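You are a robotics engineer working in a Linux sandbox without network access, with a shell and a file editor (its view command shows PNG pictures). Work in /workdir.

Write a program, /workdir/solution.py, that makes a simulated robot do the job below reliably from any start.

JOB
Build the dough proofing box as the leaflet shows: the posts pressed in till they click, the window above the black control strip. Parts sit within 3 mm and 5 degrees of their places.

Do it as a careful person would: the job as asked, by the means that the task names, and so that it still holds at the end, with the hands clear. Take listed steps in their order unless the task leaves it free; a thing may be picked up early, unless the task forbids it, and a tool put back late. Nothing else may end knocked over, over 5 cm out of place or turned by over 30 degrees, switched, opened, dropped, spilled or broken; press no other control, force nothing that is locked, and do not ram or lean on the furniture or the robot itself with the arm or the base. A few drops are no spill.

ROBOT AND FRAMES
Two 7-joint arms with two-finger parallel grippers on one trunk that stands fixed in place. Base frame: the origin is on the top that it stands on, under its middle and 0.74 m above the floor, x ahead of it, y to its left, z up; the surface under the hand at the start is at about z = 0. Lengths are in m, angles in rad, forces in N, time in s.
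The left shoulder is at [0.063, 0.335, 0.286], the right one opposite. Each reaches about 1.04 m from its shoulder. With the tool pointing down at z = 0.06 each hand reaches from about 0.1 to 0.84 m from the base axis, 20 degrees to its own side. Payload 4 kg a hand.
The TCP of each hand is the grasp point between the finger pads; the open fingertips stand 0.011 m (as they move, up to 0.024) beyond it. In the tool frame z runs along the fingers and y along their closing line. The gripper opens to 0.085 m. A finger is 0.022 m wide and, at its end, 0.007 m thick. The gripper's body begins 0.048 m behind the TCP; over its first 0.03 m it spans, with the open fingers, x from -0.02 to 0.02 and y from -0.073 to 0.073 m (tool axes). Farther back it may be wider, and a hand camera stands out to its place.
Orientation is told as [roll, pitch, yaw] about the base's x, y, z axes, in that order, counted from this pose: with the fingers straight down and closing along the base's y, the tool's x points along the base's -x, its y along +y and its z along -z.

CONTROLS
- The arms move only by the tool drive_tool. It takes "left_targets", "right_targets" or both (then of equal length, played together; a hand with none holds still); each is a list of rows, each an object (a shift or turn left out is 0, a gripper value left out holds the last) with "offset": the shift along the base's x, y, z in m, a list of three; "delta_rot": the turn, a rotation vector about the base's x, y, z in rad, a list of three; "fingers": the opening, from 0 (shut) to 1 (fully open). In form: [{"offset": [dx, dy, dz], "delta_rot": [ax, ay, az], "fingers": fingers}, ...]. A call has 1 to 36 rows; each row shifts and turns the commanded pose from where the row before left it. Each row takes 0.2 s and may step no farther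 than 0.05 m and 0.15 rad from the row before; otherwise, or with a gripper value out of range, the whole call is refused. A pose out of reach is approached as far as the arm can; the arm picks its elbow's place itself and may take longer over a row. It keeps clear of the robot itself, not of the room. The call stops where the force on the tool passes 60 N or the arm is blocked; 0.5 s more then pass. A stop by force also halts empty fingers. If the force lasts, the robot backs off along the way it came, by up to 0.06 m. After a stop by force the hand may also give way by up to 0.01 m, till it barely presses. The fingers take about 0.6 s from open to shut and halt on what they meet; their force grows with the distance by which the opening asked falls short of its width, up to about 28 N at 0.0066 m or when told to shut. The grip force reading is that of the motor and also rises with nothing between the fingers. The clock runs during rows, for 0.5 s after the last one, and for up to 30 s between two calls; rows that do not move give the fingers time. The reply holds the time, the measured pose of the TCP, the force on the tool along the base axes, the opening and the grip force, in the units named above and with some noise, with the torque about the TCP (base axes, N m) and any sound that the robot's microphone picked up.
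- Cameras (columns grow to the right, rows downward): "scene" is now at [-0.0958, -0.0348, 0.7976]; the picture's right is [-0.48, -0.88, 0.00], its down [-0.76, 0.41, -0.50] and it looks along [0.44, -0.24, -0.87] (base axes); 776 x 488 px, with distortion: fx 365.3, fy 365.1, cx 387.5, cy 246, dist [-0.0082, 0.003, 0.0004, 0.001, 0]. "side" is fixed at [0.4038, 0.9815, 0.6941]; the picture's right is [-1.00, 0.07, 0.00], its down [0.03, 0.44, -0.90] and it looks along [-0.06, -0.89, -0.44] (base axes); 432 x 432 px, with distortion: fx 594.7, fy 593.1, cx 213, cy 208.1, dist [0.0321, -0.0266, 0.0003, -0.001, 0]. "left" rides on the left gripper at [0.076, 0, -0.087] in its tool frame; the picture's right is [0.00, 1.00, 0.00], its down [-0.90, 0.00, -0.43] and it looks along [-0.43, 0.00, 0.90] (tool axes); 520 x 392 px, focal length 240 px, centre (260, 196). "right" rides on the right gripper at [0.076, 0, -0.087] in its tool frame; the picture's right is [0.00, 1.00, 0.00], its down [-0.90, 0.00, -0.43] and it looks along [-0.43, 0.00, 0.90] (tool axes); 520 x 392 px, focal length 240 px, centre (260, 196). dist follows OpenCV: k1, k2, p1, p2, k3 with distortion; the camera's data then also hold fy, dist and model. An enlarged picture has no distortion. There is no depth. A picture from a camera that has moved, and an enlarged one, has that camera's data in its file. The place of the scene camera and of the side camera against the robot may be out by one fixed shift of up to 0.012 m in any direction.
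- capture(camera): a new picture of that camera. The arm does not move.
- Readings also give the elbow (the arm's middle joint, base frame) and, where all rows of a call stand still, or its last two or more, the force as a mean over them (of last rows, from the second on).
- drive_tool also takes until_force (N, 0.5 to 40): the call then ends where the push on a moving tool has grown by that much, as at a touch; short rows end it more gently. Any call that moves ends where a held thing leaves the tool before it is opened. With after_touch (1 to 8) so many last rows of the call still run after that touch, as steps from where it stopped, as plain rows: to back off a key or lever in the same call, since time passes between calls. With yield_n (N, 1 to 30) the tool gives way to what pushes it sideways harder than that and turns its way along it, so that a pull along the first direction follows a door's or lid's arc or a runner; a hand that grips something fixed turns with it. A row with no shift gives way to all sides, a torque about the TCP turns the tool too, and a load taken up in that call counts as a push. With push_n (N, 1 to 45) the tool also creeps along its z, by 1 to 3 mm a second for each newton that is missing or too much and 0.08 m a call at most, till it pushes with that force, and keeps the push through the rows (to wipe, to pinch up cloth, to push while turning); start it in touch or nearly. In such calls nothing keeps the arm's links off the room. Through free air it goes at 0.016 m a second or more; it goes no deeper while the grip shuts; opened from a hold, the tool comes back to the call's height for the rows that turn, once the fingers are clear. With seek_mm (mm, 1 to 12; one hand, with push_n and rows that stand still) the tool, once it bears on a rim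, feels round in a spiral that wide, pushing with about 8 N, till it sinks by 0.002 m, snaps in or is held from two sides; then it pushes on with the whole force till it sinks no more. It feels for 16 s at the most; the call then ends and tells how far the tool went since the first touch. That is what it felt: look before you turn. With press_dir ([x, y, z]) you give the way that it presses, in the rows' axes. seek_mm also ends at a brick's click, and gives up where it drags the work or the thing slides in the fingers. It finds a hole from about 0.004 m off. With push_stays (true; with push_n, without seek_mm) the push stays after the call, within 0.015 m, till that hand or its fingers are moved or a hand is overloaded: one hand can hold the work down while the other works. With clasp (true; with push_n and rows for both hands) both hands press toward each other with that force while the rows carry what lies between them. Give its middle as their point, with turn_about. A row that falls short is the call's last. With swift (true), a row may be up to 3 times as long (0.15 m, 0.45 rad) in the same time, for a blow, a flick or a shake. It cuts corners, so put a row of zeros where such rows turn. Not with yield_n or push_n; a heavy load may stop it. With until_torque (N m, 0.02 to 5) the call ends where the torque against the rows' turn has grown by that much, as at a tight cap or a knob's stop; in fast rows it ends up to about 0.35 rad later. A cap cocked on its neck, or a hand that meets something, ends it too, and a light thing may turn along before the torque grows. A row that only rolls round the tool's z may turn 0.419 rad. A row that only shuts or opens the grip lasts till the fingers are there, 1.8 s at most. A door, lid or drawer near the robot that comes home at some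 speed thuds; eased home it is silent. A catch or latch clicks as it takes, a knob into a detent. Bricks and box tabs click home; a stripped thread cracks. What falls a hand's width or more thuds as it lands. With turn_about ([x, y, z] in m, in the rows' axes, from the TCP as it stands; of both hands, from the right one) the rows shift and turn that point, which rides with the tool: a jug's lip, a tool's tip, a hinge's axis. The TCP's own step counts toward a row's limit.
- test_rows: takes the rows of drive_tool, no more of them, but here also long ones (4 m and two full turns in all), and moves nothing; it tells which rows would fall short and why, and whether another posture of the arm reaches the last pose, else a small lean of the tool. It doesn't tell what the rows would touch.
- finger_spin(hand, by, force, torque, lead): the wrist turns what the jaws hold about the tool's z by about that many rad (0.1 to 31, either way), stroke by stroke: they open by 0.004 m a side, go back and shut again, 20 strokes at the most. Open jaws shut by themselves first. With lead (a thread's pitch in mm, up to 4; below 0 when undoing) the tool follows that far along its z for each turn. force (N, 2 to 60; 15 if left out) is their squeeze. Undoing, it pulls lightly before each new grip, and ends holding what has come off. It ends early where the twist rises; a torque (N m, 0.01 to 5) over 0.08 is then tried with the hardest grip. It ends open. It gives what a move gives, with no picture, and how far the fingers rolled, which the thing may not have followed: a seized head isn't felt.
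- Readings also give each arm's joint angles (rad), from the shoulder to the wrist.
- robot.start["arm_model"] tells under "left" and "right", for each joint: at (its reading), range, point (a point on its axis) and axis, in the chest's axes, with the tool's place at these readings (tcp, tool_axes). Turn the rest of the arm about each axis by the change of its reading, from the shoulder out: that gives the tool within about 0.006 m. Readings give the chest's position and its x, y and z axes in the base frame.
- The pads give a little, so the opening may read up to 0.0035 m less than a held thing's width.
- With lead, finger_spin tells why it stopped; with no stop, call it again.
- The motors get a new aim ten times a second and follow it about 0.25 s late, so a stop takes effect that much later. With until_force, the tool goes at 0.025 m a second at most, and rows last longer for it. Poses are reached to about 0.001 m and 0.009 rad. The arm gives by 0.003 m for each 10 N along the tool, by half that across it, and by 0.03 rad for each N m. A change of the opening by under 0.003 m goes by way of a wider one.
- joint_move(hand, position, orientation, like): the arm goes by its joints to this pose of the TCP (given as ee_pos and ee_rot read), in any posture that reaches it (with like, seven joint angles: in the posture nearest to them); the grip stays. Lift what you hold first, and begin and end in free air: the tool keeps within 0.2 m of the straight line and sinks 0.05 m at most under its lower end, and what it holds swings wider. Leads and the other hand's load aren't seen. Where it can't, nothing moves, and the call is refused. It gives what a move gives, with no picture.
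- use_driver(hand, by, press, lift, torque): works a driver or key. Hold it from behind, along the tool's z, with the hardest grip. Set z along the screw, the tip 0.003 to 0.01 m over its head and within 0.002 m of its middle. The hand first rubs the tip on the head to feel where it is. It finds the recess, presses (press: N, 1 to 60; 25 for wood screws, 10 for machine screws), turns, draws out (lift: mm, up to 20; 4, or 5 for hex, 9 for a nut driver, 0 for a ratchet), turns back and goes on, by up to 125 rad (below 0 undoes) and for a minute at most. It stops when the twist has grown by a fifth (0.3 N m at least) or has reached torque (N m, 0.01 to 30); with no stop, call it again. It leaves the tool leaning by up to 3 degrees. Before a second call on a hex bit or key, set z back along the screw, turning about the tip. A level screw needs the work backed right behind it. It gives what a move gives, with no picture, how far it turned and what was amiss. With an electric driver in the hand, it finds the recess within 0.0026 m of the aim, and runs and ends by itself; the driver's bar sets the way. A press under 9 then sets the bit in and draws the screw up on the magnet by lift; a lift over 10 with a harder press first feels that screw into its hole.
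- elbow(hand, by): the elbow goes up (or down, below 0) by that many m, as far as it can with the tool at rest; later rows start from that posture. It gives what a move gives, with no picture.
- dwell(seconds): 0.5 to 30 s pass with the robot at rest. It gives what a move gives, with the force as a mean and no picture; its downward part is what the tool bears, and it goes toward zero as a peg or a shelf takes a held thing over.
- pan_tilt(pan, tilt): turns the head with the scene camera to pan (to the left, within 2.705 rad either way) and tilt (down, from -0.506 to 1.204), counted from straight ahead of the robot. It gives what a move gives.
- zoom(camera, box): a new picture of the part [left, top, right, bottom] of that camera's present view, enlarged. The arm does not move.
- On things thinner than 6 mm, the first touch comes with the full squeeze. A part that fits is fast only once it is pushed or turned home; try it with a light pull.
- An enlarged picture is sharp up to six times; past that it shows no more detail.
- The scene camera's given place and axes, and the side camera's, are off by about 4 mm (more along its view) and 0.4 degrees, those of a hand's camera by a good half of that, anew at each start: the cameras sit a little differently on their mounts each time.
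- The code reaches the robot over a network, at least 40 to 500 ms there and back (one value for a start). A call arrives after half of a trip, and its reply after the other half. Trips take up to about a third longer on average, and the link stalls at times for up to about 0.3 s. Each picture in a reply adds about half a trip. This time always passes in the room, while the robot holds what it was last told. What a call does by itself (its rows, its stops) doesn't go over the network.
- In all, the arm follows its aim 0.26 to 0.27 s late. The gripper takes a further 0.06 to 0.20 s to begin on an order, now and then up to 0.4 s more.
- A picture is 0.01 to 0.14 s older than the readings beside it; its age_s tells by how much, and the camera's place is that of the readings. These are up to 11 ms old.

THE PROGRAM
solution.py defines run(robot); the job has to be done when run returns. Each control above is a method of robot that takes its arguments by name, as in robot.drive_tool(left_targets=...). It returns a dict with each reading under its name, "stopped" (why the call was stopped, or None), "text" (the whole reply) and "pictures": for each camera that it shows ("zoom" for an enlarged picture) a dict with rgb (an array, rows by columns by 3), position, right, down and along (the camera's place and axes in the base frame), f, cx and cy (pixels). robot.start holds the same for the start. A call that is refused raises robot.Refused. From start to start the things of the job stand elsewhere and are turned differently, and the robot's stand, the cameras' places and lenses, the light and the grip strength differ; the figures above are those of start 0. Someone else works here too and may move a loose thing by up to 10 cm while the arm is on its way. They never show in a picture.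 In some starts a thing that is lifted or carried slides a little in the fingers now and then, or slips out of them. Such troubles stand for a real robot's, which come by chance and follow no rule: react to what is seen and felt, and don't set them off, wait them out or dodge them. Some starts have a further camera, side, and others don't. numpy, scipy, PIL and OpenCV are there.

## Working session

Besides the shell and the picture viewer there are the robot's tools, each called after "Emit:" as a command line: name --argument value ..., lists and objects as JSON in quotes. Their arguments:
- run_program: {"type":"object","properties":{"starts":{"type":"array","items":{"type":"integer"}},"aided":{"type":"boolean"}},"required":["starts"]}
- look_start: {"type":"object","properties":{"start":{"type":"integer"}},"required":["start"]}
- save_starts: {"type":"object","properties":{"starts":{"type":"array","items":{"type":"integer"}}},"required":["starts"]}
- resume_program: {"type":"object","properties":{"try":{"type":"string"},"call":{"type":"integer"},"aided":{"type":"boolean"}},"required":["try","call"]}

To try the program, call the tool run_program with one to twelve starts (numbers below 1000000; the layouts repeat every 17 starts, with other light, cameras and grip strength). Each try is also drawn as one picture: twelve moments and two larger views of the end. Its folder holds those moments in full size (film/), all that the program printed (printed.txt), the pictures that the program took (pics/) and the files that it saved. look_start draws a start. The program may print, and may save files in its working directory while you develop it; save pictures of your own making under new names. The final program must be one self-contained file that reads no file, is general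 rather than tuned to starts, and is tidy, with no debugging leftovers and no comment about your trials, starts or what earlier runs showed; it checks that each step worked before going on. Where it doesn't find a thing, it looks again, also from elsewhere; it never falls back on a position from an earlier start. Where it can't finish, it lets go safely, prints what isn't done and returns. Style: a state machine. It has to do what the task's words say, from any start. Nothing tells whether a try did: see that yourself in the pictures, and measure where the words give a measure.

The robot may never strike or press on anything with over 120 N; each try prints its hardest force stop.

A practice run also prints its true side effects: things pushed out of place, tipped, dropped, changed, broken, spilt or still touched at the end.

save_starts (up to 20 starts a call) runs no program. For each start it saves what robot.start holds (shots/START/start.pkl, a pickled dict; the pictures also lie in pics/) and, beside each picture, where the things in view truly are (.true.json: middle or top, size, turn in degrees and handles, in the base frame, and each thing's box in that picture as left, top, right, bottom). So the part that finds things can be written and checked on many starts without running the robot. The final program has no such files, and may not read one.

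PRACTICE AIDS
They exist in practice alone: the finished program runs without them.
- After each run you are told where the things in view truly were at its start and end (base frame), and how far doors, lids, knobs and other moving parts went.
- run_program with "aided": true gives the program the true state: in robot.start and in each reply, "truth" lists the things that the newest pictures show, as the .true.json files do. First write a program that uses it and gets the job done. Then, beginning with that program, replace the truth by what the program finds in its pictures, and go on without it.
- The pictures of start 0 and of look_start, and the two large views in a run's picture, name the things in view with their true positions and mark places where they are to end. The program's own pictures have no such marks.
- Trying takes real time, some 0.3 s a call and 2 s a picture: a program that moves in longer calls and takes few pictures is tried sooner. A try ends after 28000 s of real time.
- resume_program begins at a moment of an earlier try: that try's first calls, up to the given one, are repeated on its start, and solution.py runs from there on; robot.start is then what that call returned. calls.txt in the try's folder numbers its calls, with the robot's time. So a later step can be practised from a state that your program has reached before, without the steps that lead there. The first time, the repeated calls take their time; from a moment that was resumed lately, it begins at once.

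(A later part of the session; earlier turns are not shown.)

```bash
cd /workdir; ls; wc -l src/*; cat src/1_geometry.py src/2_vision.py
```

```text
build.sh
pics
runs
shots
solution.py
src
start0
tmp
  128 src/1_geometry.py
  251 src/2_vision.py
  245 src/3_things.py
  302 src/4_arm.py
  172 src/5_world.py
  341 src/6_builder.py
   89 src/debug.py
 1528 total
"""Builds the dough proofing box in the leaflet's order.

Pan, rack, four posts, back panel, two side panels, window, lid. A state machine
(class Builder) takes each part through find, grip, carry, align, seat, release
and check. Poses are 4x4 matrices. A part's frame has its origin under its middle
and x along its long side; a hand's frame has x toward its camera and z up its wrist.
"""
import contextlib
import itertools
from collections import namedtuple
from dataclasses import dataclass

import cv2
import numpy as np
from scipy.optimize import least_squares
from scipy.spatial.transform import Rotation

# ---------------------------------------------------------------- geometry


def wrap(angle, period=2 * np.pi):
    return (angle + period / 2) % period - period / 2


def unit(vectors):
    return vectors / np.maximum(np.linalg.norm(vectors, axis=-1, keepdims=True), 1e-12)


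def frame(x=0.0, y=0.0, z=0.0, yaw=0.0, pitch=0.0, roll=0.0):
    """The pose, or array of poses, with this place and heading, then tilted by the rotation vector (roll, pitch, 0)."""
    x, y, z, yaw, pitch, roll = np.broadcast_arrays(x, y, z, yaw, pitch, roll)
    half = np.hypot(pitch, roll) / 2
    a, b, w = roll * np.sinc(half / np.pi) / 2, pitch * np.sinc(half / np.pi) / 2, np.cos(half)
    first, second = np.array([1 - 2 * b * b, 2 * a * b, 2 * w * b]), np.array([2 * a * b, 1 - 2 * a * a, -2 * w * a])
    cos, sin, zero = np.cos(yaw), np.sin(yaw), np.zeros(x.shape)
    rows = [[*(cos * first - sin * second), x], [*(sin * first + cos * second), y],
            [-2 * w * b, 2 * w * a, 2 * w * w - 1, z], [zero, zero, zero, zero + 1]]
    return np.moveaxis(np.array(rows, float), (0, 1), (-2, -1))


def station(pose):
    """The inverse of frame: x, y, z, yaw, pitch and roll of a pose or of an array of poses."""
    scale = 1 / np.maximum(np.sinc(tilt(pose) / np.pi), 1e-9)
    yaw = np.arctan2(pose[..., 1, 0] - pose[..., 0, 1], pose[..., 0, 0] + pose[..., 1, 1])
    return np.stack([*np.moveaxis(pose[..., :3, 3], -1, 0), yaw, -pose[..., 2, 0] * scale, pose[..., 2, 1] * scale], -1)


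def posed(stations):
    return frame(*np.moveaxis(stations, -1, 0))


def tilt(pose):
    """The angle between a pose's z axis and the vertical."""
    return np.arccos(np.clip(pose[..., 2, 2], -1, 1))


def rigid(shift, turn=(0, 0, 0)):
    """The pose with this shift and rotation vector."""
    pose = np.eye(4)
    pose[:3, :3] = cv2.Rodrigues(np.array(turn, float))[0]
    pose[:3, 3] = shift
    return pose


def inverse(pose):
    return np.linalg.inv(pose)


def apply(pose, points):
    """The points as moved by a pose; by an array of poses, one set of points for each."""
    shift = pose[:3, 3] if pose.ndim == 2 else pose[..., None, :3, 3]
    return np.asarray(points) @ pose[..., :3, :3].swapaxes(-1, -2) + shift


def raised(pose, height):
    return frame(z=height) @ pose


def gap(pose, other):
    """The distance between two poses and the angle between them."""
    turn = Rotation.from_matrix(pose[:3, :3] @ other[:3, :3].T).magnitude()
    return np.linalg.norm(pose[:3, 3] - other[:3, 3]), turn


def grid(*axes):
    """Every combination of the values given for each column."""
    columns = np.meshgrid(*[np.atleast_1d(axis) for axis in axes], indexing="ij")
    return np.stack(columns, -1).reshape(-1, len(axes)).astype(float)


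def spread(half, count):
    return np.linspace(-half, half, count)


def both(value):
    return [-value, value]


Box = namedtuple("Box", "pose half")


def block(pose, size, pad=0.0):
    """The box of this size that stands on the pose's origin."""
    return Box(pose @ frame(z=size[2] / 2), np.array(size) / 2 + pad)


def shell(box, spacing):
    """Points over the faces of a box."""
    points = grid(*[spread(half, 2 + int(2 * half / spacing)) for half in box.half])
    return apply(box.pose, points[(np.abs(points) > box.half - 1e-9).any(1)])


def beads(boxes, spacing):
    """Balls of no radius over the faces of the boxes."""
    return np.pad(np.concatenate([shell(box, spacing) for box in boxes] or [np.zeros((0, 3))]), ((0, 0), (0, 1)))


def distance(box, points):
    """How far the points are outside a box; negative inside it."""
    excess = np.abs(apply(inverse(box.pose), points)) - box.half
    return np.linalg.norm(np.maximum(excess, 0), axis=-1) + np.minimum(excess.max(-1), 0)


def room_left(boxes, balls, poses):
    """How near the balls (x, y, z, radius) come to the boxes when they ride on each of the poses."""
    centres = apply(poses, balls[:, :3])
    return np.min([(distance(box, centres) - balls[:, 3]).min(-1) for box in boxes], 0)


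# ---------------------------------------------------------------- pictures

# Colour weights. On log colours they give contrasts that shade and exposure leave alone.
COOL = (-1, 0, 1)
WARM = (1, 0, -1)
GREEN = (-1, 1, 0)
YELLOW = (0, 1, -1)
LIGHT = (0, 1, 0)
BLUE = (0, 0, 1)

# One feature of a thing: its inner points exceed its outer points by `contrast` in `tint`.
# Where several points are stacked in one's place, the lowest value among them counts.
Cue = namedtuple("Cue", "tint contrast inner outer")
# Points on a thing's edges, with the direction along each edge, its outward side, the radius
# of its rounding and the tint in which the inside exceeds the outside (zero: any change).
Edges = namedtuple("Edges", "point along outward radius tint")


class View:
    """A picture, its camera, and a mask of the places in it that are hidden."""

    def __init__(self, shot, mount):
        self.rgb = np.asarray(shot["rgb"], np.float32)
        self.focal = float(shot["f"])
        self.centre = np.array([shot["cx"], shot["cy"]], float)
        if shot.get("dist") is not None:
            ideal = np.array([[self.focal, 0, shot["cx"]], [0, self.focal, shot["cy"]], [0, 0, 1]])
            lens = ideal.copy()
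            lens[1, 1] = shot["fy"]
            self.rgb = cv2.undistort(self.rgb, lens, np.array(shot["dist"], float), None, ideal)
        axes = np.array([shot["right"], shot["down"], shot["along"]], float).T
        self.nominal = rigid(shot["position"], Rotation.from_matrix(axes).as_rotvec())
        self.hidden = np.zeros(self.rgb.shape[:2], np.uint8)
        self.remount(mount)

    def remount(self, mount):
        """Corrects the camera's pose by a shift and a turn in its own axes."""
        pose = self.nominal @ rigid(mount[:3], mount[3:])
        self.eye, self.to_camera = pose[:3, 3], inverse(pose)

    def project(self, points):
        local = apply(self.to_camera, points)
        return local[..., :2] / np.maximum(local[..., 2:], 1e-3) * self.focal + self.centre

    def scale(self, points):
        """Pixels per metre at the points."""
        return self.focal / np.maximum(apply(self.to_camera, points)[..., 2], 1e-3)

    def hide(self, boxes):
        for box in boxes:
            points = shell(box, 0.02)
            points = points[apply(self.to_camera, points)[:, 2] > 0.005]
            if len(points) > 2:
                pixels = np.clip(self.project(points), -30000, 30000).astype(np.int32)
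                cv2.fillConvexPoly(self.hidden, cv2.convexHull(pixels), 1)
        return self

    def without(self, boxes):
        """A copy in which the boxes are hidden too."""
        other = View.__new__(View)
        other.__dict__.update(self.__dict__, hidden=self.hidden.copy())
        return other.hide(boxes)

    def layer(self, tint, blur):
        """The log-colour picture in one tint, not a number where hidden."""
        image = np.log(self.rgb + 8) @ np.array(tint, np.float32)
        image = cv2.GaussianBlur(image, (0, 0), max(blur, 0.5))
        image[self.hidden > 0] = np.nan
        return image


def sample(image, pixels):
    """The image at the pixels, not a number outside it."""
    flat = (pixels.reshape(-1, 2) - 0.5).astype(np.float32)
    padded = np.concatenate([flat, np.zeros((-len(flat) % 1024, 2), np.float32)]).reshape(-1, 1024, 2)
    values = cv2.remap(image, np.clip(padded, -9, 9999), None, cv2.INTER_LINEAR, borderValue=(np.nan,) * 3)
    return values.reshape(-1, *image.shape[2:])[:len(flat)].reshape(pixels.shape[:-1] + image.shape[2:])


def match(view, cues, layers, places, unseen, stride=1):
    """How well the cues fit, from below 0 to 1, at each place (x, y, z, yaw)."""
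    turn, shift = view.to_camera[:3, :3].astype(np.float32), view.to_camera[:3, 3].astype(np.float32)
    places = places.astype(np.float32)
    origin = (places[:, :3] @ turn.T + shift)[:, None]
    cos, sin = np.cos(places[:, 3:]), np.sin(places[:, 3:])
    axes = np.stack([cos * turn[:, 0] + sin * turn[:, 1], cos * turn[:, 1] - sin * turn[:, 0],
                     np.broadcast_to(turn[:, 2], (len(places), 3))], 1)

    def look_up(image, points):
        points = points[::stride].astype(np.float32)
        local = origin + points.reshape(-1, 3) @ axes
        pixels = local[..., :2] * (view.focal / np.maximum(local[..., 2:], 1e-3)) + view.centre.astype(np.float32)
        return sample(image, pixels).reshape(len(places), len(points), -1).min(-1)

    scores = []
    for cue in cues:
        image = layers[cue.tint]
        step = (look_up(image, cue.inner) - look_up(image, cue.outer)) / cue.contrast
        scores.append(np.where(np.isnan(step), unseen, np.clip(step, -0.5, 1)).mean(1))
    return (np.mean(scores, 0) + np.min(scores, 0)) / 2


def search(view, model, places, step, turn, unseen=0.3, rounds=2):
    """The best pose and its score, among the places (x, y, z, yaw) and close around the best of them.

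    model(margin) gives the cues with their points that far from the thing's edges.
    step and turn tell how far the places lie apart.
    """
    scale = np.median(view.scale(places[::1 + len(places) // 500, :3]))
    for remaining in range(rounds, -1, -1):
        cues = model(max(step, 1.5 / scale))
        layers = {tint: view.layer(tint, 0.35 * step * scale) for tint in {cue.tint for cue in cues}}
        if len(places) > 5000:
            rough = np.concatenate([match(view, cues, layers, part, unseen, stride=5)
                                    for part in np.array_split(places, 1 + len(places) // 20000)])
            places = places[np.argsort(-rough)[:4000]]
        scores = match(view, cues, layers, places, unseen)
        if not remaining:
            break
        step, turn = step / 2, turn / 2
        nearby = grid(spread(2 * step, 5), spread(2 * step, 5), 0, spread(2 * turn, 5))
        places = (places[np.argsort(-scores)[:16], None] + nearby).reshape(-1, 4)
    return frame(*places[np.argmax(scores)]), float(scores.max())


def stacked(points, shifts):
    return points[:, None] + np.array(shifts, float)


def outline(half_x, half_y, heights, margin, count=7):
    """Pairs of points just inside and just outside a block that spans these heights."""
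    def ring(offset):
        return stacked(np.concatenate([grid(spread(0.8 * half_x, count), both(half_y + offset), 0),
                                       grid(both(half_x + offset), spread(0.75 * half_y, count - 2), 0)]),
                       grid(0, 0, heights))
    return ring(-margin), ring(margin)


def edge(start, end, outward, tint=(0, 0, 0), radius=0.0, spacing=0.005):
    start, end = np.array(start, float), np.array(end, float)
    count = max(2, int(np.linalg.norm(end - start) / spacing))
    points = start + np.outer((np.arange(count) + 0.5) / count, end - start)
    return Edges(points, *[np.tile(np.array(value, float), (count, 1))
                           for value in (unit(end - start), outward, [radius], tint)])


def silhouette(low, high, eye, tint, trim=0.002, radius=0.0, spacing=0.005, keep=lambda outward: True):
    """The edges that outline the box from low to high, as the eye sees it."""
    bounds = np.array([low, high], float)
    facing = np.array([eye < bounds[0], eye > bounds[1]])
    edges = []
    for axis, first, second in itertools.product(range(3), (0, 1), (0, 1)):
        across = [(axis + 1) % 3, (axis + 2) % 3]
        outward = np.zeros(3)
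        outward[across] = 2 * first - 1, 2 * second - 1
        if facing[first, across[0]] != facing[second, across[1]] and keep(outward):
            ends = bounds + np.outer([trim, -trim], np.eye(3)[axis])
            ends[:, across] = bounds[[first, second], across] - radius * outward[across]
            if ends[1, axis] > ends[0, axis]:
                edges.append(edge(*ends, outward, tint, radius, spacing))
    return edges


def moved(model, offset):
    """The edge model of a part that lies at this offset."""
    turn = offset[:3, :3].T
    return lambda eye: [line._replace(point=apply(offset, line.point), along=line.along @ turn, outward=line.outward @ turn)
                        for line in model(apply(inverse(offset), eye))]


def joined(*models):
    return lambda eye: [line for model in models for line in model(eye)]


def screened(points, eye, boxes):
    """Which of the points the boxes screen from the eye."""
    hit = np.zeros(len(points), bool)
    for box in boxes:
        start, end = apply(inverse(box.pose), points), apply(inverse(box.pose), eye)
        bounds = (np.array([-box.half, box.half])[:, None] - start) / (end - start + 1e-12)
        hit |= np.maximum(bounds.min(0).max(1), 0) < np.minimum(bounds.max(0).min(1), 1)
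    return hit


def trace(view, model, pose, reach, screens):
    """Finds a thing's edges within reach of where its pose puts them.

    Gives the edge points in the thing's frame, the pixels found for them, the edges' normals
    in the picture, and how many points were in view.
    """
    eye = apply(inverse(pose), view.eye)
    edges = Edges(*map(np.concatenate, zip(*model(eye))))
    side = unit(np.cross(edges.along, edges.point - eye))
    side *= np.sign((side * edges.outward).sum(1, keepdims=True))
    local = edges.point + edges.radius * side
    points = apply(pose, local)
    pixels = view.project(points)
    along = unit(view.project(apply(pose, local + 1e-4 * edges.along)) - pixels)
    normal = along[:, ::-1] * [1, -1]
    normal *= np.sign((normal * (view.project(apply(pose, local + 1e-4 * side)) - pixels)).sum(1, keepdims=True))

    span = np.clip(reach * view.scale(points), 2, 40)[:, None]
    offsets = np.arange(-np.ceil(span.max()) - 2, np.ceil(span.max()) + 2.1, 0.5)
    probes = (pixels[:, None, None] + offsets[:, None] * normal[:, None, None]
              + spread(2.5, 5)[:, None, None] * along[:, None, None])
    profile = sample(np.where(view.hidden[..., None] > 0, np.float32(np.nan), view.rgb), probes).mean(1)
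    change, offsets = profile[:, :-4] - profile[:, 4:], offsets[2:-2]
    level = (profile[:, :-4] + profile[:, 4:]).mean(-1) / 2 + 40
    strength = np.where(edges.tint.any(1, keepdims=True), (change * edges.tint[:, None]).sum(-1),
                        np.linalg.norm(change, axis=-1) / 1.7)
    visible = ~np.isnan(strength[:, np.abs(offsets) <= 2]).any(1) & ~screened(points, view.eye, screens)
    strength, level = np.nan_to_num(strength), np.nan_to_num(level, nan=1)
    peaks = (strength >= np.roll(strength, 1, 1)) & (strength >= np.roll(strength, -1, 1)) & (np.abs(offsets) <= span)
    merit = np.where(peaks, np.minimum(strength / level, 0.4), 0) * (1 - 0.6 * (offsets / span) ** 2)
    best = merit.argmax(1)
    rows = np.arange(len(best))
    weight = np.maximum(strength - 0.5 * strength[rows, best, None], 0) * (np.abs(offsets - offsets[best, None]) <= 2)
    found = pixels + normal * ((weight @ offsets) / np.maximum(weight.sum(1), 1e-6))[:, None]
    good = visible & (merit[rows, best] > 0.035)
    return local[good], found[good], normal[good], int(visible.sum())


Fit = namedtuple("Fit", "pose values support count")
POINTS_ALIKE = 6    # neighbouring edge points share their errors, so about this many count as one


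def fit(views, model, pose_of, prior, reaches, screens=()):
    """Adjusts the values that pose_of(values, view) turns into a pose till the model's edges lie on the pictures'.

    prior tells how far each value is expected to be from zero. support is the share
    of the edge points in view that were met; count is their number.
    """
    prior = np.array(prior, float)
    values = np.zeros(len(prior))
    for reach in reaches:
        traces = [trace(view, model, pose_of(values, view), reach, screens) for view in views]
        scales = [view.scale(apply(pose_of(values, view), local)) for view, (local, *_) in zip(views, traces)]

        def misses(trial):
            return np.concatenate([((view.project(apply(pose_of(trial, view), local)) - found) * normal).sum(1) / scale
                                   for view, (local, found, normal, _), scale in zip(views, traces, scales)])

        def cost(trial):
            error = misses(trial) / (reach / 4)
            return np.concatenate([np.sign(error) * np.sqrt(np.log1p(error ** 2) / POINTS_ALIKE), trial / prior])

        values = least_squares(cost, values, x_scale=prior, max_nfev=20).x
    count = int((np.abs(misses(values)) < reaches[-1] / 2).sum())
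    return Fit(pose_of(values, views[0]), values, count / max(1, sum(t[3] for t in traces)), count)
```

```bash
cd /workdir; cat src/3_things.py src/4_arm.py
```

```text
# ---------------------------------------------------------------- the things, and how they look

BASE_SIZE = (0.2242, 0.1742, 0.039)
BASE_TOP = 0.034
SOCKET_X, SOCKET_Y, SOCKET_HALF, SOCKET_FLOOR = 0.095, 0.070, 0.0103, 0.014
STRIP_HALF, STRIP_Y = 0.0745, -0.0795
POST_SIZE, POST_CORE = (0.0197, 0.0197, 0.135), 0.0043
POST_TOP = SOCKET_FLOOR + POST_SIZE[2]
PANEL_HEIGHT, PANEL_THICKNESS, LONG_PANEL, SHORT_PANEL = 0.1145, 0.004, 0.179, 0.129
PAN_SIZE, PAN_ROUNDING = (0.095, 0.056, 0.016), 0.009
RACK_SIZE = (0.152, 0.106, 0.030)
SLATS, SLAT_HALF, SLAT_FOOT = (-0.047, -0.0157, 0.0157, 0.047), 0.006, 0.021
LID_SIZE = (0.223, 0.173, 0.038)
LID_PLUG, LID_TOP = 0.008, 0.0108
POST_STAND_SIZE = (0.21, 0.0593, 0.026)
PANEL_STAND_SIZE = (0.14, 0.164, 0.03)
SLOT_FLOOR = 0.008
POST_SLOTS = (-0.0825, -0.0275, 0.0275, 0.0825)
PANEL_SLOTS = (-0.063, -0.021, 0.021, 0.063)
LEAFLET_WIDTH, LEAFLET_LENGTH, LEAFLET_SLOPE = 0.42, 0.3, 1.085
TABLE_DEPTH = 0.8
SIDES = np.array([(1, 0, 0), (-1, 0, 0), (0, 1, 0), (0, -1, 0)])


def table_cues(margin):
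    """The table's right, back and front edges, counted from its back right corner."""
    right = grid(np.linspace(-0.76, -0.04, 20), 0, 0)
    back = grid(0, np.linspace(0.04, 1.3, 25), 0)
    front = back - [TABLE_DEPTH, 0, 0]
    return [Cue(WARM, 0.2, points + np.multiply(inward, margin), points - np.multiply(inward, margin))
            for points, inward in ((right, (0, 1, 0)), (back, (-1, 0, 0)), (front, (1, 0, 0)))]


def leaflet_board(pose):
    """The frame of a leaflet's sloping board: x across it, y up it."""
    return pose @ rigid((0, 0, 0), (LEAFLET_SLOPE, 0, 0))


def leaflet_cues(margin):
    board = leaflet_board(np.eye(4))

    def foot(offset):
        return apply(board, grid(spread(0.19, 12), -offset, 0))

    def sides(offset, low, high):
        return apply(board, grid(both(LEAFLET_WIDTH / 2 + offset), np.linspace(low, high, 6), 0))

    def head(offset):
        return apply(board, grid(spread(0.19, 8), LEAFLET_LENGTH + offset, 0))

    return [Cue(COOL, 0.35, foot(-margin), foot(margin)),
            Cue(BLUE, 0.4, sides(-margin, 0.015, 0.13), sides(margin, 0.015, 0.13)),
            Cue(BLUE, 0.15, np.concatenate([sides(-margin, 0.15, 0.28), head(-margin)]),
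                np.concatenate([sides(margin, 0.15, 0.28), head(margin)]))]


def base_cues(margin):
    sockets = grid(both(SOCKET_X), both(SOCKET_Y), BASE_TOP)
    beside = np.concatenate([sockets * [1, 0.6, 1], sockets * [0.65, 1, 1]])
    return [Cue(COOL, 0.35, *outline(BASE_SIZE[0] / 2, BASE_SIZE[1] / 2, (0, BASE_TOP), margin)),
            Cue(LIGHT, 0.35, beside, np.tile(sockets, (2, 1)))]


def corner_cues(margin):
    """The tops of the four posts on the base."""
    tops = [post + grid(both(0.006), both(0.006), 0) for post in grid(both(SOCKET_X), both(SOCKET_Y), POST_TOP)]
    around = grid(both(0.006 + margin), both(0.006 + margin), 0)
    return [Cue(GREEN, 0.3, np.concatenate(tops), np.concatenate([stacked(top, around) for top in tops]))]


def strip_cues(margin):
    strip = grid(spread(0.06, 9), (STRIP_Y - BASE_SIZE[1] / 2) / 2, BASE_TOP)
    return [Cue(LIGHT, 1.0, strip * [1, -1, 1], strip)]


def lid_cues(margin):
    around = grid(both(0.035), both(0.035), LID_TOP)
    knob = grid(both(0.005), both(0.005), LID_SIZE[2] - 0.004)
    return [Cue(COOL, 0.35, *outline(LID_SIZE[0] / 2, LID_SIZE[1] / 2, LID_TOP, margin)),
            Cue(GREEN, 0.25, knob, around)]


def pan_cues(margin):
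    inner, outer = outline(PAN_SIZE[0] / 2, PAN_SIZE[1] / 2, (0.004, PAN_SIZE[2]), margin)
    return [Cue(COOL, 0.35, inner[side], outer[side]) for side in (slice(0, 14, 2), slice(1, 14, 2), slice(14, 24))]


def rack_cues(margin):
    along, top = spread(0.05, 5), RACK_SIZE[2]
    slats = grid(along, SLATS, top)
    ends = grid(both(1), SLATS, 1)
    half = RACK_SIZE[0] / 2
    return [Cue(LIGHT, 0.35, slats, slats + [0, 0.0157, 0]), Cue(LIGHT, 0.35, slats, slats - [0, 0.0157, 0]),
            Cue(LIGHT, 0.35, ends * [half - margin, 1, top], stacked(ends * [half + margin, 1, top], grid(0, 0, (0, -top)))),
            Cue(YELLOW, 0.06, slats, slats * [1, 0, 0] + np.sign(slats) * [0, 0.09, 0])]


def post_stand_cues(slots):
    """The stand with posts in these slots."""
    def model(margin):
        posts = grid(slots, 0, np.linspace(0.04, 0.135, 6))
        half = np.array(POST_STAND_SIZE) / 2
        return [Cue(GREEN, 0.35, posts, stacked(posts, [(0.0275, 0, 0), (-0.0275, 0, 0), (0, 0.03, 0), (0, -0.03, 0)])),
                Cue(LIGHT, 0.25, *outline(half[0], half[1], POST_STAND_SIZE[2], margin))]
    return model


def panel_stand_cues(panels):
    """The stand with white panels, given as (slot, length), in it."""
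    def model(margin):
        top = SLOT_FLOOR + PANEL_HEIGHT
        cues = [Cue(LIGHT, 0.15, *outline(PANEL_STAND_SIZE[0] / 2, PANEL_STAND_SIZE[1] / 2, SLOT_FLOOR, margin))]
        for slot, length in panels:
            rim = grid(spread(length / 2 - margin, 8), slot, top)
            face = grid(both(length / 2 - margin), slot, np.linspace(0.07, top - 0.005, 3))
            cues.append(Cue(BLUE, 0.15, np.concatenate([rim, rim, face]),
                            np.concatenate([rim + [0, 0.013, 0], rim - [0, 0.013, 0],
                                            face + np.sign(face) * [2 * margin, 0, 0]])))
        return cues
    return model


def upper(outward):
    return outward[2] > 0


def top_edges(size, tint, trim=0.004, radius=0.0):
    """The upper edges that outline a block of this size."""
    high = np.array(size) * [0.5, 0.5, 1]
    return lambda eye: silhouette(high * [-1, -1, 0], high, eye, tint, trim, radius, keep=upper)


def base_edges(eye):
    """The base's upper outline, the black strip's inner edge and the near rims of the sockets."""
    high = np.array([BASE_SIZE[0] / 2, BASE_SIZE[1] / 2, BASE_TOP])
    edges = silhouette(high * [-1, -1, 0], high, eye, BLUE, 0.006, 0.003, keep=lambda out: out[2] > 0 and out[1] >= 0)
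    edges.append(edge((-0.07, STRIP_Y, BASE_TOP), (0.07, STRIP_Y, BASE_TOP), (0, -1, 0), LIGHT))
    for socket in grid(both(SOCKET_X), both(SOCKET_Y), BASE_TOP):
        for side in SIDES:
            if (eye - socket) @ side > SOCKET_HALF:
                middle, along = socket + SOCKET_HALF * side, 0.008 * np.cross(side, (0, 0, 1))
                edges.append(edge(middle - along, middle + along, -side, LIGHT, spacing=0.003))
    return edges


def rack_edges(eye):
    half, top = RACK_SIZE[0] / 2, RACK_SIZE[2]
    return [line for y in SLATS
            for line in silhouette((-half, y - SLAT_HALF, SLAT_FOOT), (half, y + SLAT_HALF, top), eye,
                                   (0.7, 0.5, -1.2), spacing=0.0027, keep=lambda out: out[2] > 0 or out[1] == 0)]


def post_edges(eye, buried=0.0):
    """A post's sides, the corner blocks and the core at its top, and its foot unless that is buried."""
    half, top, tint = POST_SIZE[0] / 2, POST_SIZE[2], (-1, 0, 0)
    edges = silhouette((-half, -half, buried), (half, half, top), eye, tint, spacing=0.004, keep=lambda out: out[2] == 0)
    for side in SIDES:
        along, up = np.cross(side, (0, 0, 1)), np.array([0, 0, top])
        spans = [(half * side + up, *span) for span in ((-0.009, -0.0055), (0.0055, 0.009)) if eye @ side < half]
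        spans += [(POST_CORE * side + up, -0.003, 0.003)] * bool(eye @ side < -0.02)
        spans += [(0.0094 * side, -0.008, 0.008)] * bool(eye @ side > 0.02 and not buried)
        edges += [edge(middle + first * along, middle + last * along, side, tint, spacing=0.001) for middle, first, last in spans]
    return edges


def pan_edges(eye):
    """The pan's rounded rim: its outer edge, or its inner one where the eye sees the wall from outside."""
    straight = np.array([*(np.array(PAN_SIZE[:2]) / 2 - PAN_ROUNDING), 0])
    edges = []
    for angle in np.radians(np.arange(0, 360, 30)):
        side, along = np.round(frame(yaw=angle)[:3, :2].T, 6)
        middle = straight * np.sign(side) + PAN_ROUNDING * side + [0, 0, PAN_SIZE[2] - 0.0003]
        inner = (eye - middle) @ side > 0
        middle -= 0.0012 * inner * side
        reach = along * (0.002 if along[:2].all() else np.abs(along) @ straight)
        edges.append(edge(middle - reach, middle + reach, side, (0, -inner.astype(int), 0), spacing=0.003))
    return edges


def lid_edges(eye):
    high = np.array([LID_SIZE[0] / 2, LID_SIZE[1] / 2, LID_TOP])
    return silhouette((-high[0], -high[1], LID_PLUG), high, eye, BLUE, 0.004)


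def panel_edges(length):
    high = np.array([length / 2, PANEL_THICKNESS / 2, PANEL_HEIGHT])
    return lambda eye: silhouette(high * [-1, -1, 0], high, eye, (0, 0, 0), trim=0.005, spacing=0.003)


@dataclass(frozen=True, eq=False)
class Kind:
    """How a kind of part is gripped and seated. Heights are those of the part's foot."""
    size: tuple
    edges: object
    grip_height: float          # of the TCP above the foot
    width: float                # opening that holds it
    gape: float                 # opening that passes over it
    headings: int               # evenly spaced turns of the hand that can grip it
    symmetry: int               # evenly spaced turns at which it fits its seat
    offsets: tuple              # where along it the fingers may grip
    look_height: float          # how far above the grip the hand stands to see it whole
    entry: float                # height over the table at which it starts to enter its seat
    slack: float                # how far above its seat a touch may stop it once it has entered


PAN = Kind(PAN_SIZE, pan_edges, 0.022, 0.056, 0.078, 2, 2, (0, -0.02, 0.02), 0.12, 0.039, 0.012)
RACK = Kind(RACK_SIZE, rack_edges, 0.039, 0.0435, 0.050, 2, 2, (0, -0.02, 0.02), 0.15, 0.039, 0.008)
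POST = Kind(POST_SIZE, post_edges, 0.125, 0.02, 0.04, 4, 4, (0,), 0.12, BASE_TOP, 0.013)
LONG, SHORT = (Kind((length, PANEL_THICKNESS, PANEL_HEIGHT), panel_edges(length), 0.106, PANEL_THICKNESS, 0.032,
                    2, 2, (0, -0.015, 0.015), 0.13, POST_TOP, 0.02) for length in (LONG_PANEL, SHORT_PANEL))
LID = Kind(LID_SIZE, lid_edges, 0.040, 0.029, 0.064, 12, 2, (0,), 0.2, POST_TOP, 0.004)
LID_SEAT = POST_TOP - LID_PLUG


@dataclass(eq=False)
class Part:
    """A part lies at `offset` in the frame of its `holder`: itself, a stand, the base or a hand."""
    name: str
    kind: Kind
    seats: list
    holder: str
    offset: np.ndarray
    tries: int = 0


def parts_in_order():
    """The parts in the order of the leaflet's steps, each with the seats that suit it in the base's frame."""
    def loose(name, kind, height):
        return Part(name, kind, [frame(z=height)], name, np.eye(4))

    def panel(name, kind, slot, *seats):
        return Part(name, kind, [frame(x, y, BASE_TOP, yaw) for x, y, yaw in seats],
                    "panel stand", frame(0, PANEL_SLOTS[slot], SLOT_FLOOR))

    sockets = list(frame(*grid(both(SOCKET_X), both(SOCKET_Y), SOCKET_FLOOR).T))
    sides = [(x, 0, np.pi / 2) for x in both(SOCKET_X)]
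    return [loose("pan", PAN, BASE_TOP), loose("rack", RACK, BASE_TOP),
            *[Part(f"post {number}", POST, sockets, "post stand", frame(x, 0, SLOT_FLOOR))
              for number, x in enumerate(POST_SLOTS[::-1], 1)],
            panel("back panel", LONG, 3, (0, SOCKET_Y, 0)),
            panel("side panel 1", SHORT, 2, *sides), panel("side panel 2", SHORT, 1, *sides),
            panel("window", LONG, 0, (0, -SOCKET_Y, 0)),
            loose("lid", LID, LID_SEAT)]


# ---------------------------------------------------------------- the robot's shape

TOOL_TO_HAND = np.diag([1.0, -1.0, -1.0])
FULL_OPENING = 0.085
CAMERA = np.array([0.0757, 0, 0.087])
MAST = [Box(frame(0.02, 0, 0.05), np.array([0.07, 0.045, 0.06])),
        Box(frame(-0.06, 0, 0.45, 0, -0.15), np.array([0.05, 0.035, 0.4]))]


def rod(start, end, radius):
    """The box around the line from start to end."""
    z = unit(end - start)
    x = unit(np.cross(z, np.eye(3)[np.argmin(np.abs(z))]))
    pose = np.eye(4)
    pose[:3] = np.column_stack([x, np.cross(z, x), z, (start + end) / 2])
    return Box(pose, np.array([radius, radius, np.linalg.norm(end - start) / 2 + radius]))


def hand_boxes(pose, opening):
    """The gripper's fingers, links and palm, and its camera last."""
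    boxes = []
    for side in both(1):
        pad = side * (opening / 2 + 0.005)
        boxes.append(Box(pose @ frame(0, pad, 0.002), np.array([0.012, 0.006, 0.026])))
        boxes.append(Box(pose @ frame(0, pad + side * 0.008, 0.03), np.array([0.021, 0.012, 0.022])))
        boxes.append(Box(pose @ frame(0, side * (opening / 4 + 0.036), 0.055), np.array([0.021, 0.022, 0.028])))
    boxes.append(Box(pose @ frame(0, 0, 0.1), np.array([0.033, 0.045, 0.042])))
    boxes.append(Box(pose @ frame(0.07, 0, 0.12), np.array([0.04, 0.045, 0.05])))
    return boxes


class Chain:
    """An arm's kinematics, for many sets of joint angles at once."""

    def __init__(self, model, chest):
        self.rest = np.array(model["at"])
        self.range = np.array(model["range"])
        self.axes = unit(np.array(model["axis"]) @ chest[:3, :3].T)
        self.points = apply(chest, model["point"])
        self.hand = np.eye(4)
        self.hand[:3, :3] = Rotation.from_matrix(np.array(model["tool_axes"]).T).as_matrix() @ TOOL_TO_HAND
        self.hand[:3, 3] = model["tcp"]
        self.hand = chest @ self.hand
        self.cross = np.cross(np.eye(3), self.axes[:, None])

    def forward(self, angles):
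        """The hand's poses, and a point and the axis of each joint."""
        pose = np.tile(np.eye(4), (len(angles), 1, 1))
        points, axes = [], []
        for change, point, axis, cross in zip((angles - self.rest).T[:, :, None, None], self.points, self.axes, self.cross):
            points.append(pose[:, :3, :3] @ point + pose[:, :3, 3])
            axes.append(pose[:, :3, :3] @ axis)
            joint = np.tile(np.eye(4), (len(angles), 1, 1))
            joint[:, :3, :3] += np.sin(change) * cross + (1 - np.cos(change)) * (cross @ cross)
            joint[:, :3, 3] = point - joint[:, :3, :3] @ point
            pose = pose @ joint
        return pose @ self.hand, np.stack(points, 1), np.stack(axes, 1)

    def follow(self, angles, paths, swivel=True):
        """Follows paths of stations with the least joint motion, as the arm's own control does.

        Gives the joint angles and the joints' points along each path, and its worst miss.
        """
        targets = posed(paths)
        angles = np.broadcast_to(angles, (len(paths), 7))
        hand, points, axes = self.forward(angles)
        trail, worst = [], np.zeros(len(paths))

        def error(target):
            turn = np.cross(hand[:, :3, :3], target[:, :3, :3], axis=1).sum(2) / 2
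            return np.concatenate([target[:, :3, 3] - hand[:, :3, 3], turn], 1)

        for target in np.moveaxis(targets, 1, 0):
            for _ in range(2):
                jacobian = np.concatenate([np.cross(axes, hand[:, None, :3, 3] - points), axes], 2)
                jacobian[:, 2] *= swivel
                normal = jacobian.transpose(0, 2, 1) @ jacobian + 1e-4 * np.eye(6)
                change = (jacobian @ np.linalg.solve(normal, error(target)[..., None]))[..., 0]
                angles = np.clip(angles + np.clip(change, -0.5, 0.5), *self.range.T)
                hand, points, axes = self.forward(angles)
            worst = np.maximum(worst, np.linalg.norm(error(target) * [1, 1, 1, 0.2, 0.2, 0.2], axis=1))
            trail.append((angles, points))
        return *(np.stack(values, 1) for values in zip(*trail)), worst

    def upright(self, stations):
        """The joint angles that reach each station with the elbow straight up and the wrist least twisted."""
        azimuth = np.arctan2(*(stations[:, :2] - self.points[0, :2]).T[::-1])
        angles = np.tile([0, 0.3, 0, 1.7, 0, np.pi - 2, 0], (len(stations), 1))
        angles[:, 0] = azimuth * np.sign(self.axes[0, 2])
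        start, end = station(self.forward(angles)[0]), stations.copy()
        end[:, 3] = start[:, 3] + wrap(end[:, 3] - start[:, 3])
        return self.follow(angles, between(start, end, 12), swivel=False)[0][:, -1]

    def strain(self, angles):
        """A cost that grows as joints near their limits along each path."""
        low = (angles - self.range[:, 0]) / [0.5, 0.3, 0.5, 0.55, 0.5, 0.3, 0.5]
        high = (self.range[:, 1] - angles) / [0.5, 0.3, 0.5, 0.17, 0.5, 0.3, 0.5]
        room = np.minimum(low, high).min(1)
        return np.where(room.min(1) < 0.15, np.inf, 5 * (np.maximum(1 - room, 0) ** 2).sum(1))

    def boxes(self, angles):
        """The column, upper arm, forearm and wrist."""
        hand, points, _ = (value[0] for value in self.forward(np.array([angles])))
        ends = [points[0] * [1, 1, 0], points[1], points[3], points[5], apply(hand, [0, 0, 0.17])]
        return [rod(start, end, 0.05) for start, end in zip(ends, ends[1:])]


# Balls (x, y, z, radius) that enclose a hand, in its frame: behind the fingers, and roughly as a whole.
PALM_BALLS = np.array([(0, 0, 0.072, 0.024), (0, 0, 0.1, 0.045), (0.085, 0, 0.1, 0.03), (0, 0, 0.165, 0.047),
                       (0.05, -0.022, 0.155, 0.028), (0.05, 0.022, 0.155, 0.028), (0, 0, 0.24, 0.048)])
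HAND_BALLS = np.concatenate([grid(0, both(0.035), -0.003, 0.018), grid(0, both(0.047), 0.05, 0.028), PALM_BALLS[1:]])


def finger_length(opening):
    """How far the fingertips stand beyond the TCP."""
    return 0.024 - 0.013 * (opening / FULL_OPENING) ** 2


def hand_balls(opening):
    """Balls that closely enclose a hand whose fingers stand this far apart."""
    pad, tip = opening / 2, -finger_length(opening)
    return np.concatenate([grid(spread(0.0075, 3), both(pad + 0.0037), (tip + 0.0037, tip + 0.011), 0.0037),
                           grid(both(0.005), both(pad + 0.007), (tip + 0.02, tip + 0.032), 0.007),
                           grid(both(0.008), both(pad + 0.013), tip + 0.05, 0.013),
                           grid(0, both(pad / 2 + 0.031), 0.06, 0.022), PALM_BALLS])


ROW_STEP, ROW_TURN, MOST_ROWS = 0.044, 0.14, 36
LIFTS = (0, 0.025, 0.05, 0.09, 0.13, 0.17, 0.22)


class Trouble(Exception):
    """A step can't be carried out."""


def rows_needed(start, end):
    """How many full rows lie between two stations."""
    change = end - start
    turn = np.abs(change[..., 3]) + np.linalg.norm(change[..., 4:], axis=-1)
    return np.maximum(np.linalg.norm(change[..., :3], axis=-1) / ROW_STEP, turn / ROW_TURN)


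def between(start, end, count):
    """Evenly spaced stations after each start, up to its end."""
    return start[..., None, :] + (end - start)[..., None, :] * np.linspace(0, 1, count + 1)[1:, None]


def eased(leg, pace):
    """Stations along a leg, one a row, that speed up from its start and slow down to its end."""
    marks = np.concatenate([[0], np.cumsum(rows_needed(leg[:-1], leg[1:]))]) / pace
    count = int(np.ceil(marks[-1] + 2)) if marks[-1] > 0.6 else 1
    speed = np.minimum(np.minimum(np.arange(1, count + 1), np.arange(count, 0, -1)) / 3, 1)
    return np.column_stack([np.interp(np.cumsum(speed) / speed.sum() * marks[-1], marks, column) for column in leg.T])


class Link:
    """The robot's controls, its latest readings and the sounds it has heard."""

    def __init__(self, robot):
        self.robot, self.readings, self.sounds = robot, robot.start, ""

    def call(self, control, **arguments):
        try:
            reply = getattr(self.robot, control)(**arguments)
        except self.robot.Refused as refusal:
            raise Trouble(f"{control} was refused: {refusal}") from refusal
        if "left_ee_pos" in reply:
            self.readings = reply
        self.sounds += f" {reply.get('heard', '')}"
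        return reply


class Arm:
    """One arm: its readings, the cost of its postures and its moves. A station is (x, y, z, yaw, pitch, roll)."""

    def __init__(self, link, side):
        self.link, self.side = link, side
        self.outward = 1 if side == "left" else -1
        chest = np.eye(4)
        chest[:3] = np.column_stack([*link.readings["chest axes"], link.readings["chest position"]])
        self.chain = Chain(link.readings["arm_model"][side], chest)
        self.shoulder = self.chain.points[0, :2]

    def reading(self, name):
        return self.link.readings[f"{self.side}_{name}"]

    @property
    def pose(self):
        return rigid(self.reading("ee_pos"), Rotation.from_euler("xyz", self.reading("ee_rot")).as_rotvec()) @ frame(yaw=np.pi)

    @property
    def angles(self):
        return np.array(self.reading("joint angles"))

    def links(self):
        return self.chain.boxes(self.angles)

    def gripper(self):
        return hand_boxes(self.pose, self.reading("opening"))

    def body(self):
        """The arm and its hand, with the margin that the robot keeps between its arms."""
        return [Box(box.pose, box.half + 0.015) for box in self.links() + self.gripper()[-4:]]

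    def clearance(self, paths, joints, boxes, load=HAND_BALLS[:0]):
        """How close the arm, and the balls of its load, come to the boxes along each path."""
        balls = np.concatenate([HAND_BALLS, load])
        elbow, wrist = joints[:, :, 3:4], joints[:, :, 5:6]
        forearm = elbow + (wrist - elbow) * np.linspace(0, 1, 4)[:, None]
        centres = np.concatenate([apply(posed(paths), balls[:, :3]), forearm], 2).reshape(len(paths), -1, 3)
        radii = np.tile(np.concatenate([balls[:, 3], [0.06, 0.05, 0.05, 0.055]]), paths.shape[1])
        return np.min([(distance(box, centres) - radii).min(1) for box in boxes], 0)

    def rate(self, stations, boxes, rise):
        """The cost of coming down on each station from that far above; infinite where the arm can't."""
        high = stations + [0, 0, rise, 0, 0, 0]
        paths = np.concatenate([high[:, None], between(high, stations, 4)], 1)
        angles, joints, miss = self.chain.follow(self.chain.upright(high), paths)
        room = self.clearance(paths, joints, boxes)
        cost = self.chain.strain(angles) + 6 * np.maximum(1 - room / 0.04, 0) ** 2 + 0.1 * angles[:, -1, 6] ** 2
        return np.where((miss > 0.003) | (room < 0), np.inf, cost)

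    def relax(self, boxes):
        """Brings an elbow that has drifted to the side back up, if the joints' way there is clear."""
        goal = self.chain.upright(station(self.pose)[None])
        hands, joints, _ = self.chain.forward(between(self.angles, goal[0], 8))
        drifted = abs(self.angles[2]) > 0.45 and np.isfinite(self.chain.strain(goal[None])[0])
        if drifted and self.clearance(station(hands)[None], joints[None], boxes)[0] > 0.02:
            with contextlib.suppress(Trouble):
                self.link.call("joint_move", hand=self.side, position=self.reading("ee_pos"),
                               orientation=self.reading("ee_rot"), like=goal[0].tolist())

    def route(self, goal, fixed, loose, load, lowest):
        """Three legs to the goal: up, round the shoulder and down, clear of the fixed and over the loose boxes."""
        ends = np.array([station(self.pose), goal])
        radial = ends[:, :2] - self.shoulder
        polar = np.column_stack([np.linalg.norm(radial, axis=1), np.arctan2(radial[:, 1], radial[:, 0]), ends[:, 2:]])
        turn = wrap(goal[3] - ends[0, 3])
        hump = np.sin(np.linspace(0, np.pi, 21))
        best = (np.inf, None)
        for bulges in ((0,), (-0.24, -0.16, -0.08, 0.08, 0.16)):
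            options = grid((turn, turn - np.copysign(2 * np.pi, turn)), lowest + np.array(LIFTS), bulges)
            tops = np.tile(polar, (len(options), 1, 1))
            tops[:, :, 2] = np.maximum(tops[:, :, 2], options[:, 1:2])
            tops[:, 1, 3] = ends[0, 3] + options[:, 0]
            sweep = np.concatenate([tops[:, :1], between(tops[:, 0], tops[:, 1], 20)], 1)
            radius, azimuth = sweep[..., 0] + options[:, 2:] * hump, sweep[..., 1]
            sweep[..., :2] = self.shoulder + radius[..., None] * np.stack([np.cos(azimuth), np.sin(azimuth)], -1)
            last = sweep[:, -1].copy()
            last[:, 2] = goal[2]
            paths = np.concatenate([between(ends[0], sweep[:, 0], 4), sweep[:, 1:], between(sweep[:, -1], last, 4)], 1)
            angles, joints, miss = self.chain.follow(self.angles, paths)
            level = slice(3, 24)
            room = np.minimum(self.clearance(paths, joints, fixed),
                              self.clearance(paths[:, level], joints[:, level], fixed + loose, load))
            penalty = 40 * np.maximum(1 - room / 0.03, 0) ** 2 + 2 * np.minimum(self.chain.strain(angles), 20)
            penalty += 8 * np.maximum(np.abs(angles[:, -1, 2]) - 0.8, 0)
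            cost = np.where((miss > 0.01) | (room < -0.01), np.inf,
                            penalty + 2 * angles[:, -1, 6] ** 2 + rows_needed(paths[:, :-1], paths[:, 1:]).sum(1))
            index = np.argmin(cost)
            if cost[index] < best[0]:
                best = (cost[index], [sweep[index, :1], sweep[index, 1:], last[index, None]])
                if penalty[index] < 2:
                    break
        if best[1] is None:
            raise Trouble(f"the {self.side} arm has no clear way")
        return best[1]

    def drive(self, legs, pace=1.0, fingers=None, **options):
        """Moves along legs of stations, counted from the measured pose. Gives why it stopped, or None."""
        poses, last = [self.pose], station(self.pose)
        for leg in legs:
            leg = np.vstack([last, leg])
            leg[:, 3] = np.unwrap(leg[:, 3])
            if rows_needed(leg[:-1], leg[1:]).sum() > 0.02 or len(legs) == 1:
                poses += list(posed(eased(leg, pace)))
                last = leg[-1]
        rows = [{"offset": (new[:3, 3] - old[:3, 3]).tolist(),
                 "delta_rot": Rotation.from_matrix(new[:3, :3] @ old[:3, :3].T).as_rotvec().tolist()}
                for old, new in zip(poses, poses[1:] + poses[-1:])]
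        if fingers is not None:
            rows[0]["fingers"] = min(fingers / FULL_OPENING, 1.0)
        for first in range(0, len(rows), MOST_ROWS):
            reply = self.link.call("drive_tool", **{f"{self.side}_targets": rows[first:first + MOST_ROWS]}, **options)
            if reply["stopped"]:
                return reply["stopped"]
        return None

    def move(self, pose, **options):
        return self.drive([station(pose)], **options)

    def settle(self, pose):
        """Takes out what the play in the joints has left between the hand and this pose."""
        for _ in range(3):
            shift, turn = gap(self.pose, pose)
            if (shift < 0.0004 and turn < 0.003) or self.move(pose):
                break

    def set_fingers(self, opening):
        self.link.call("drive_tool", **{f"{self.side}_targets": [{"fingers": min(opening / FULL_OPENING, 1.0)}]})
```

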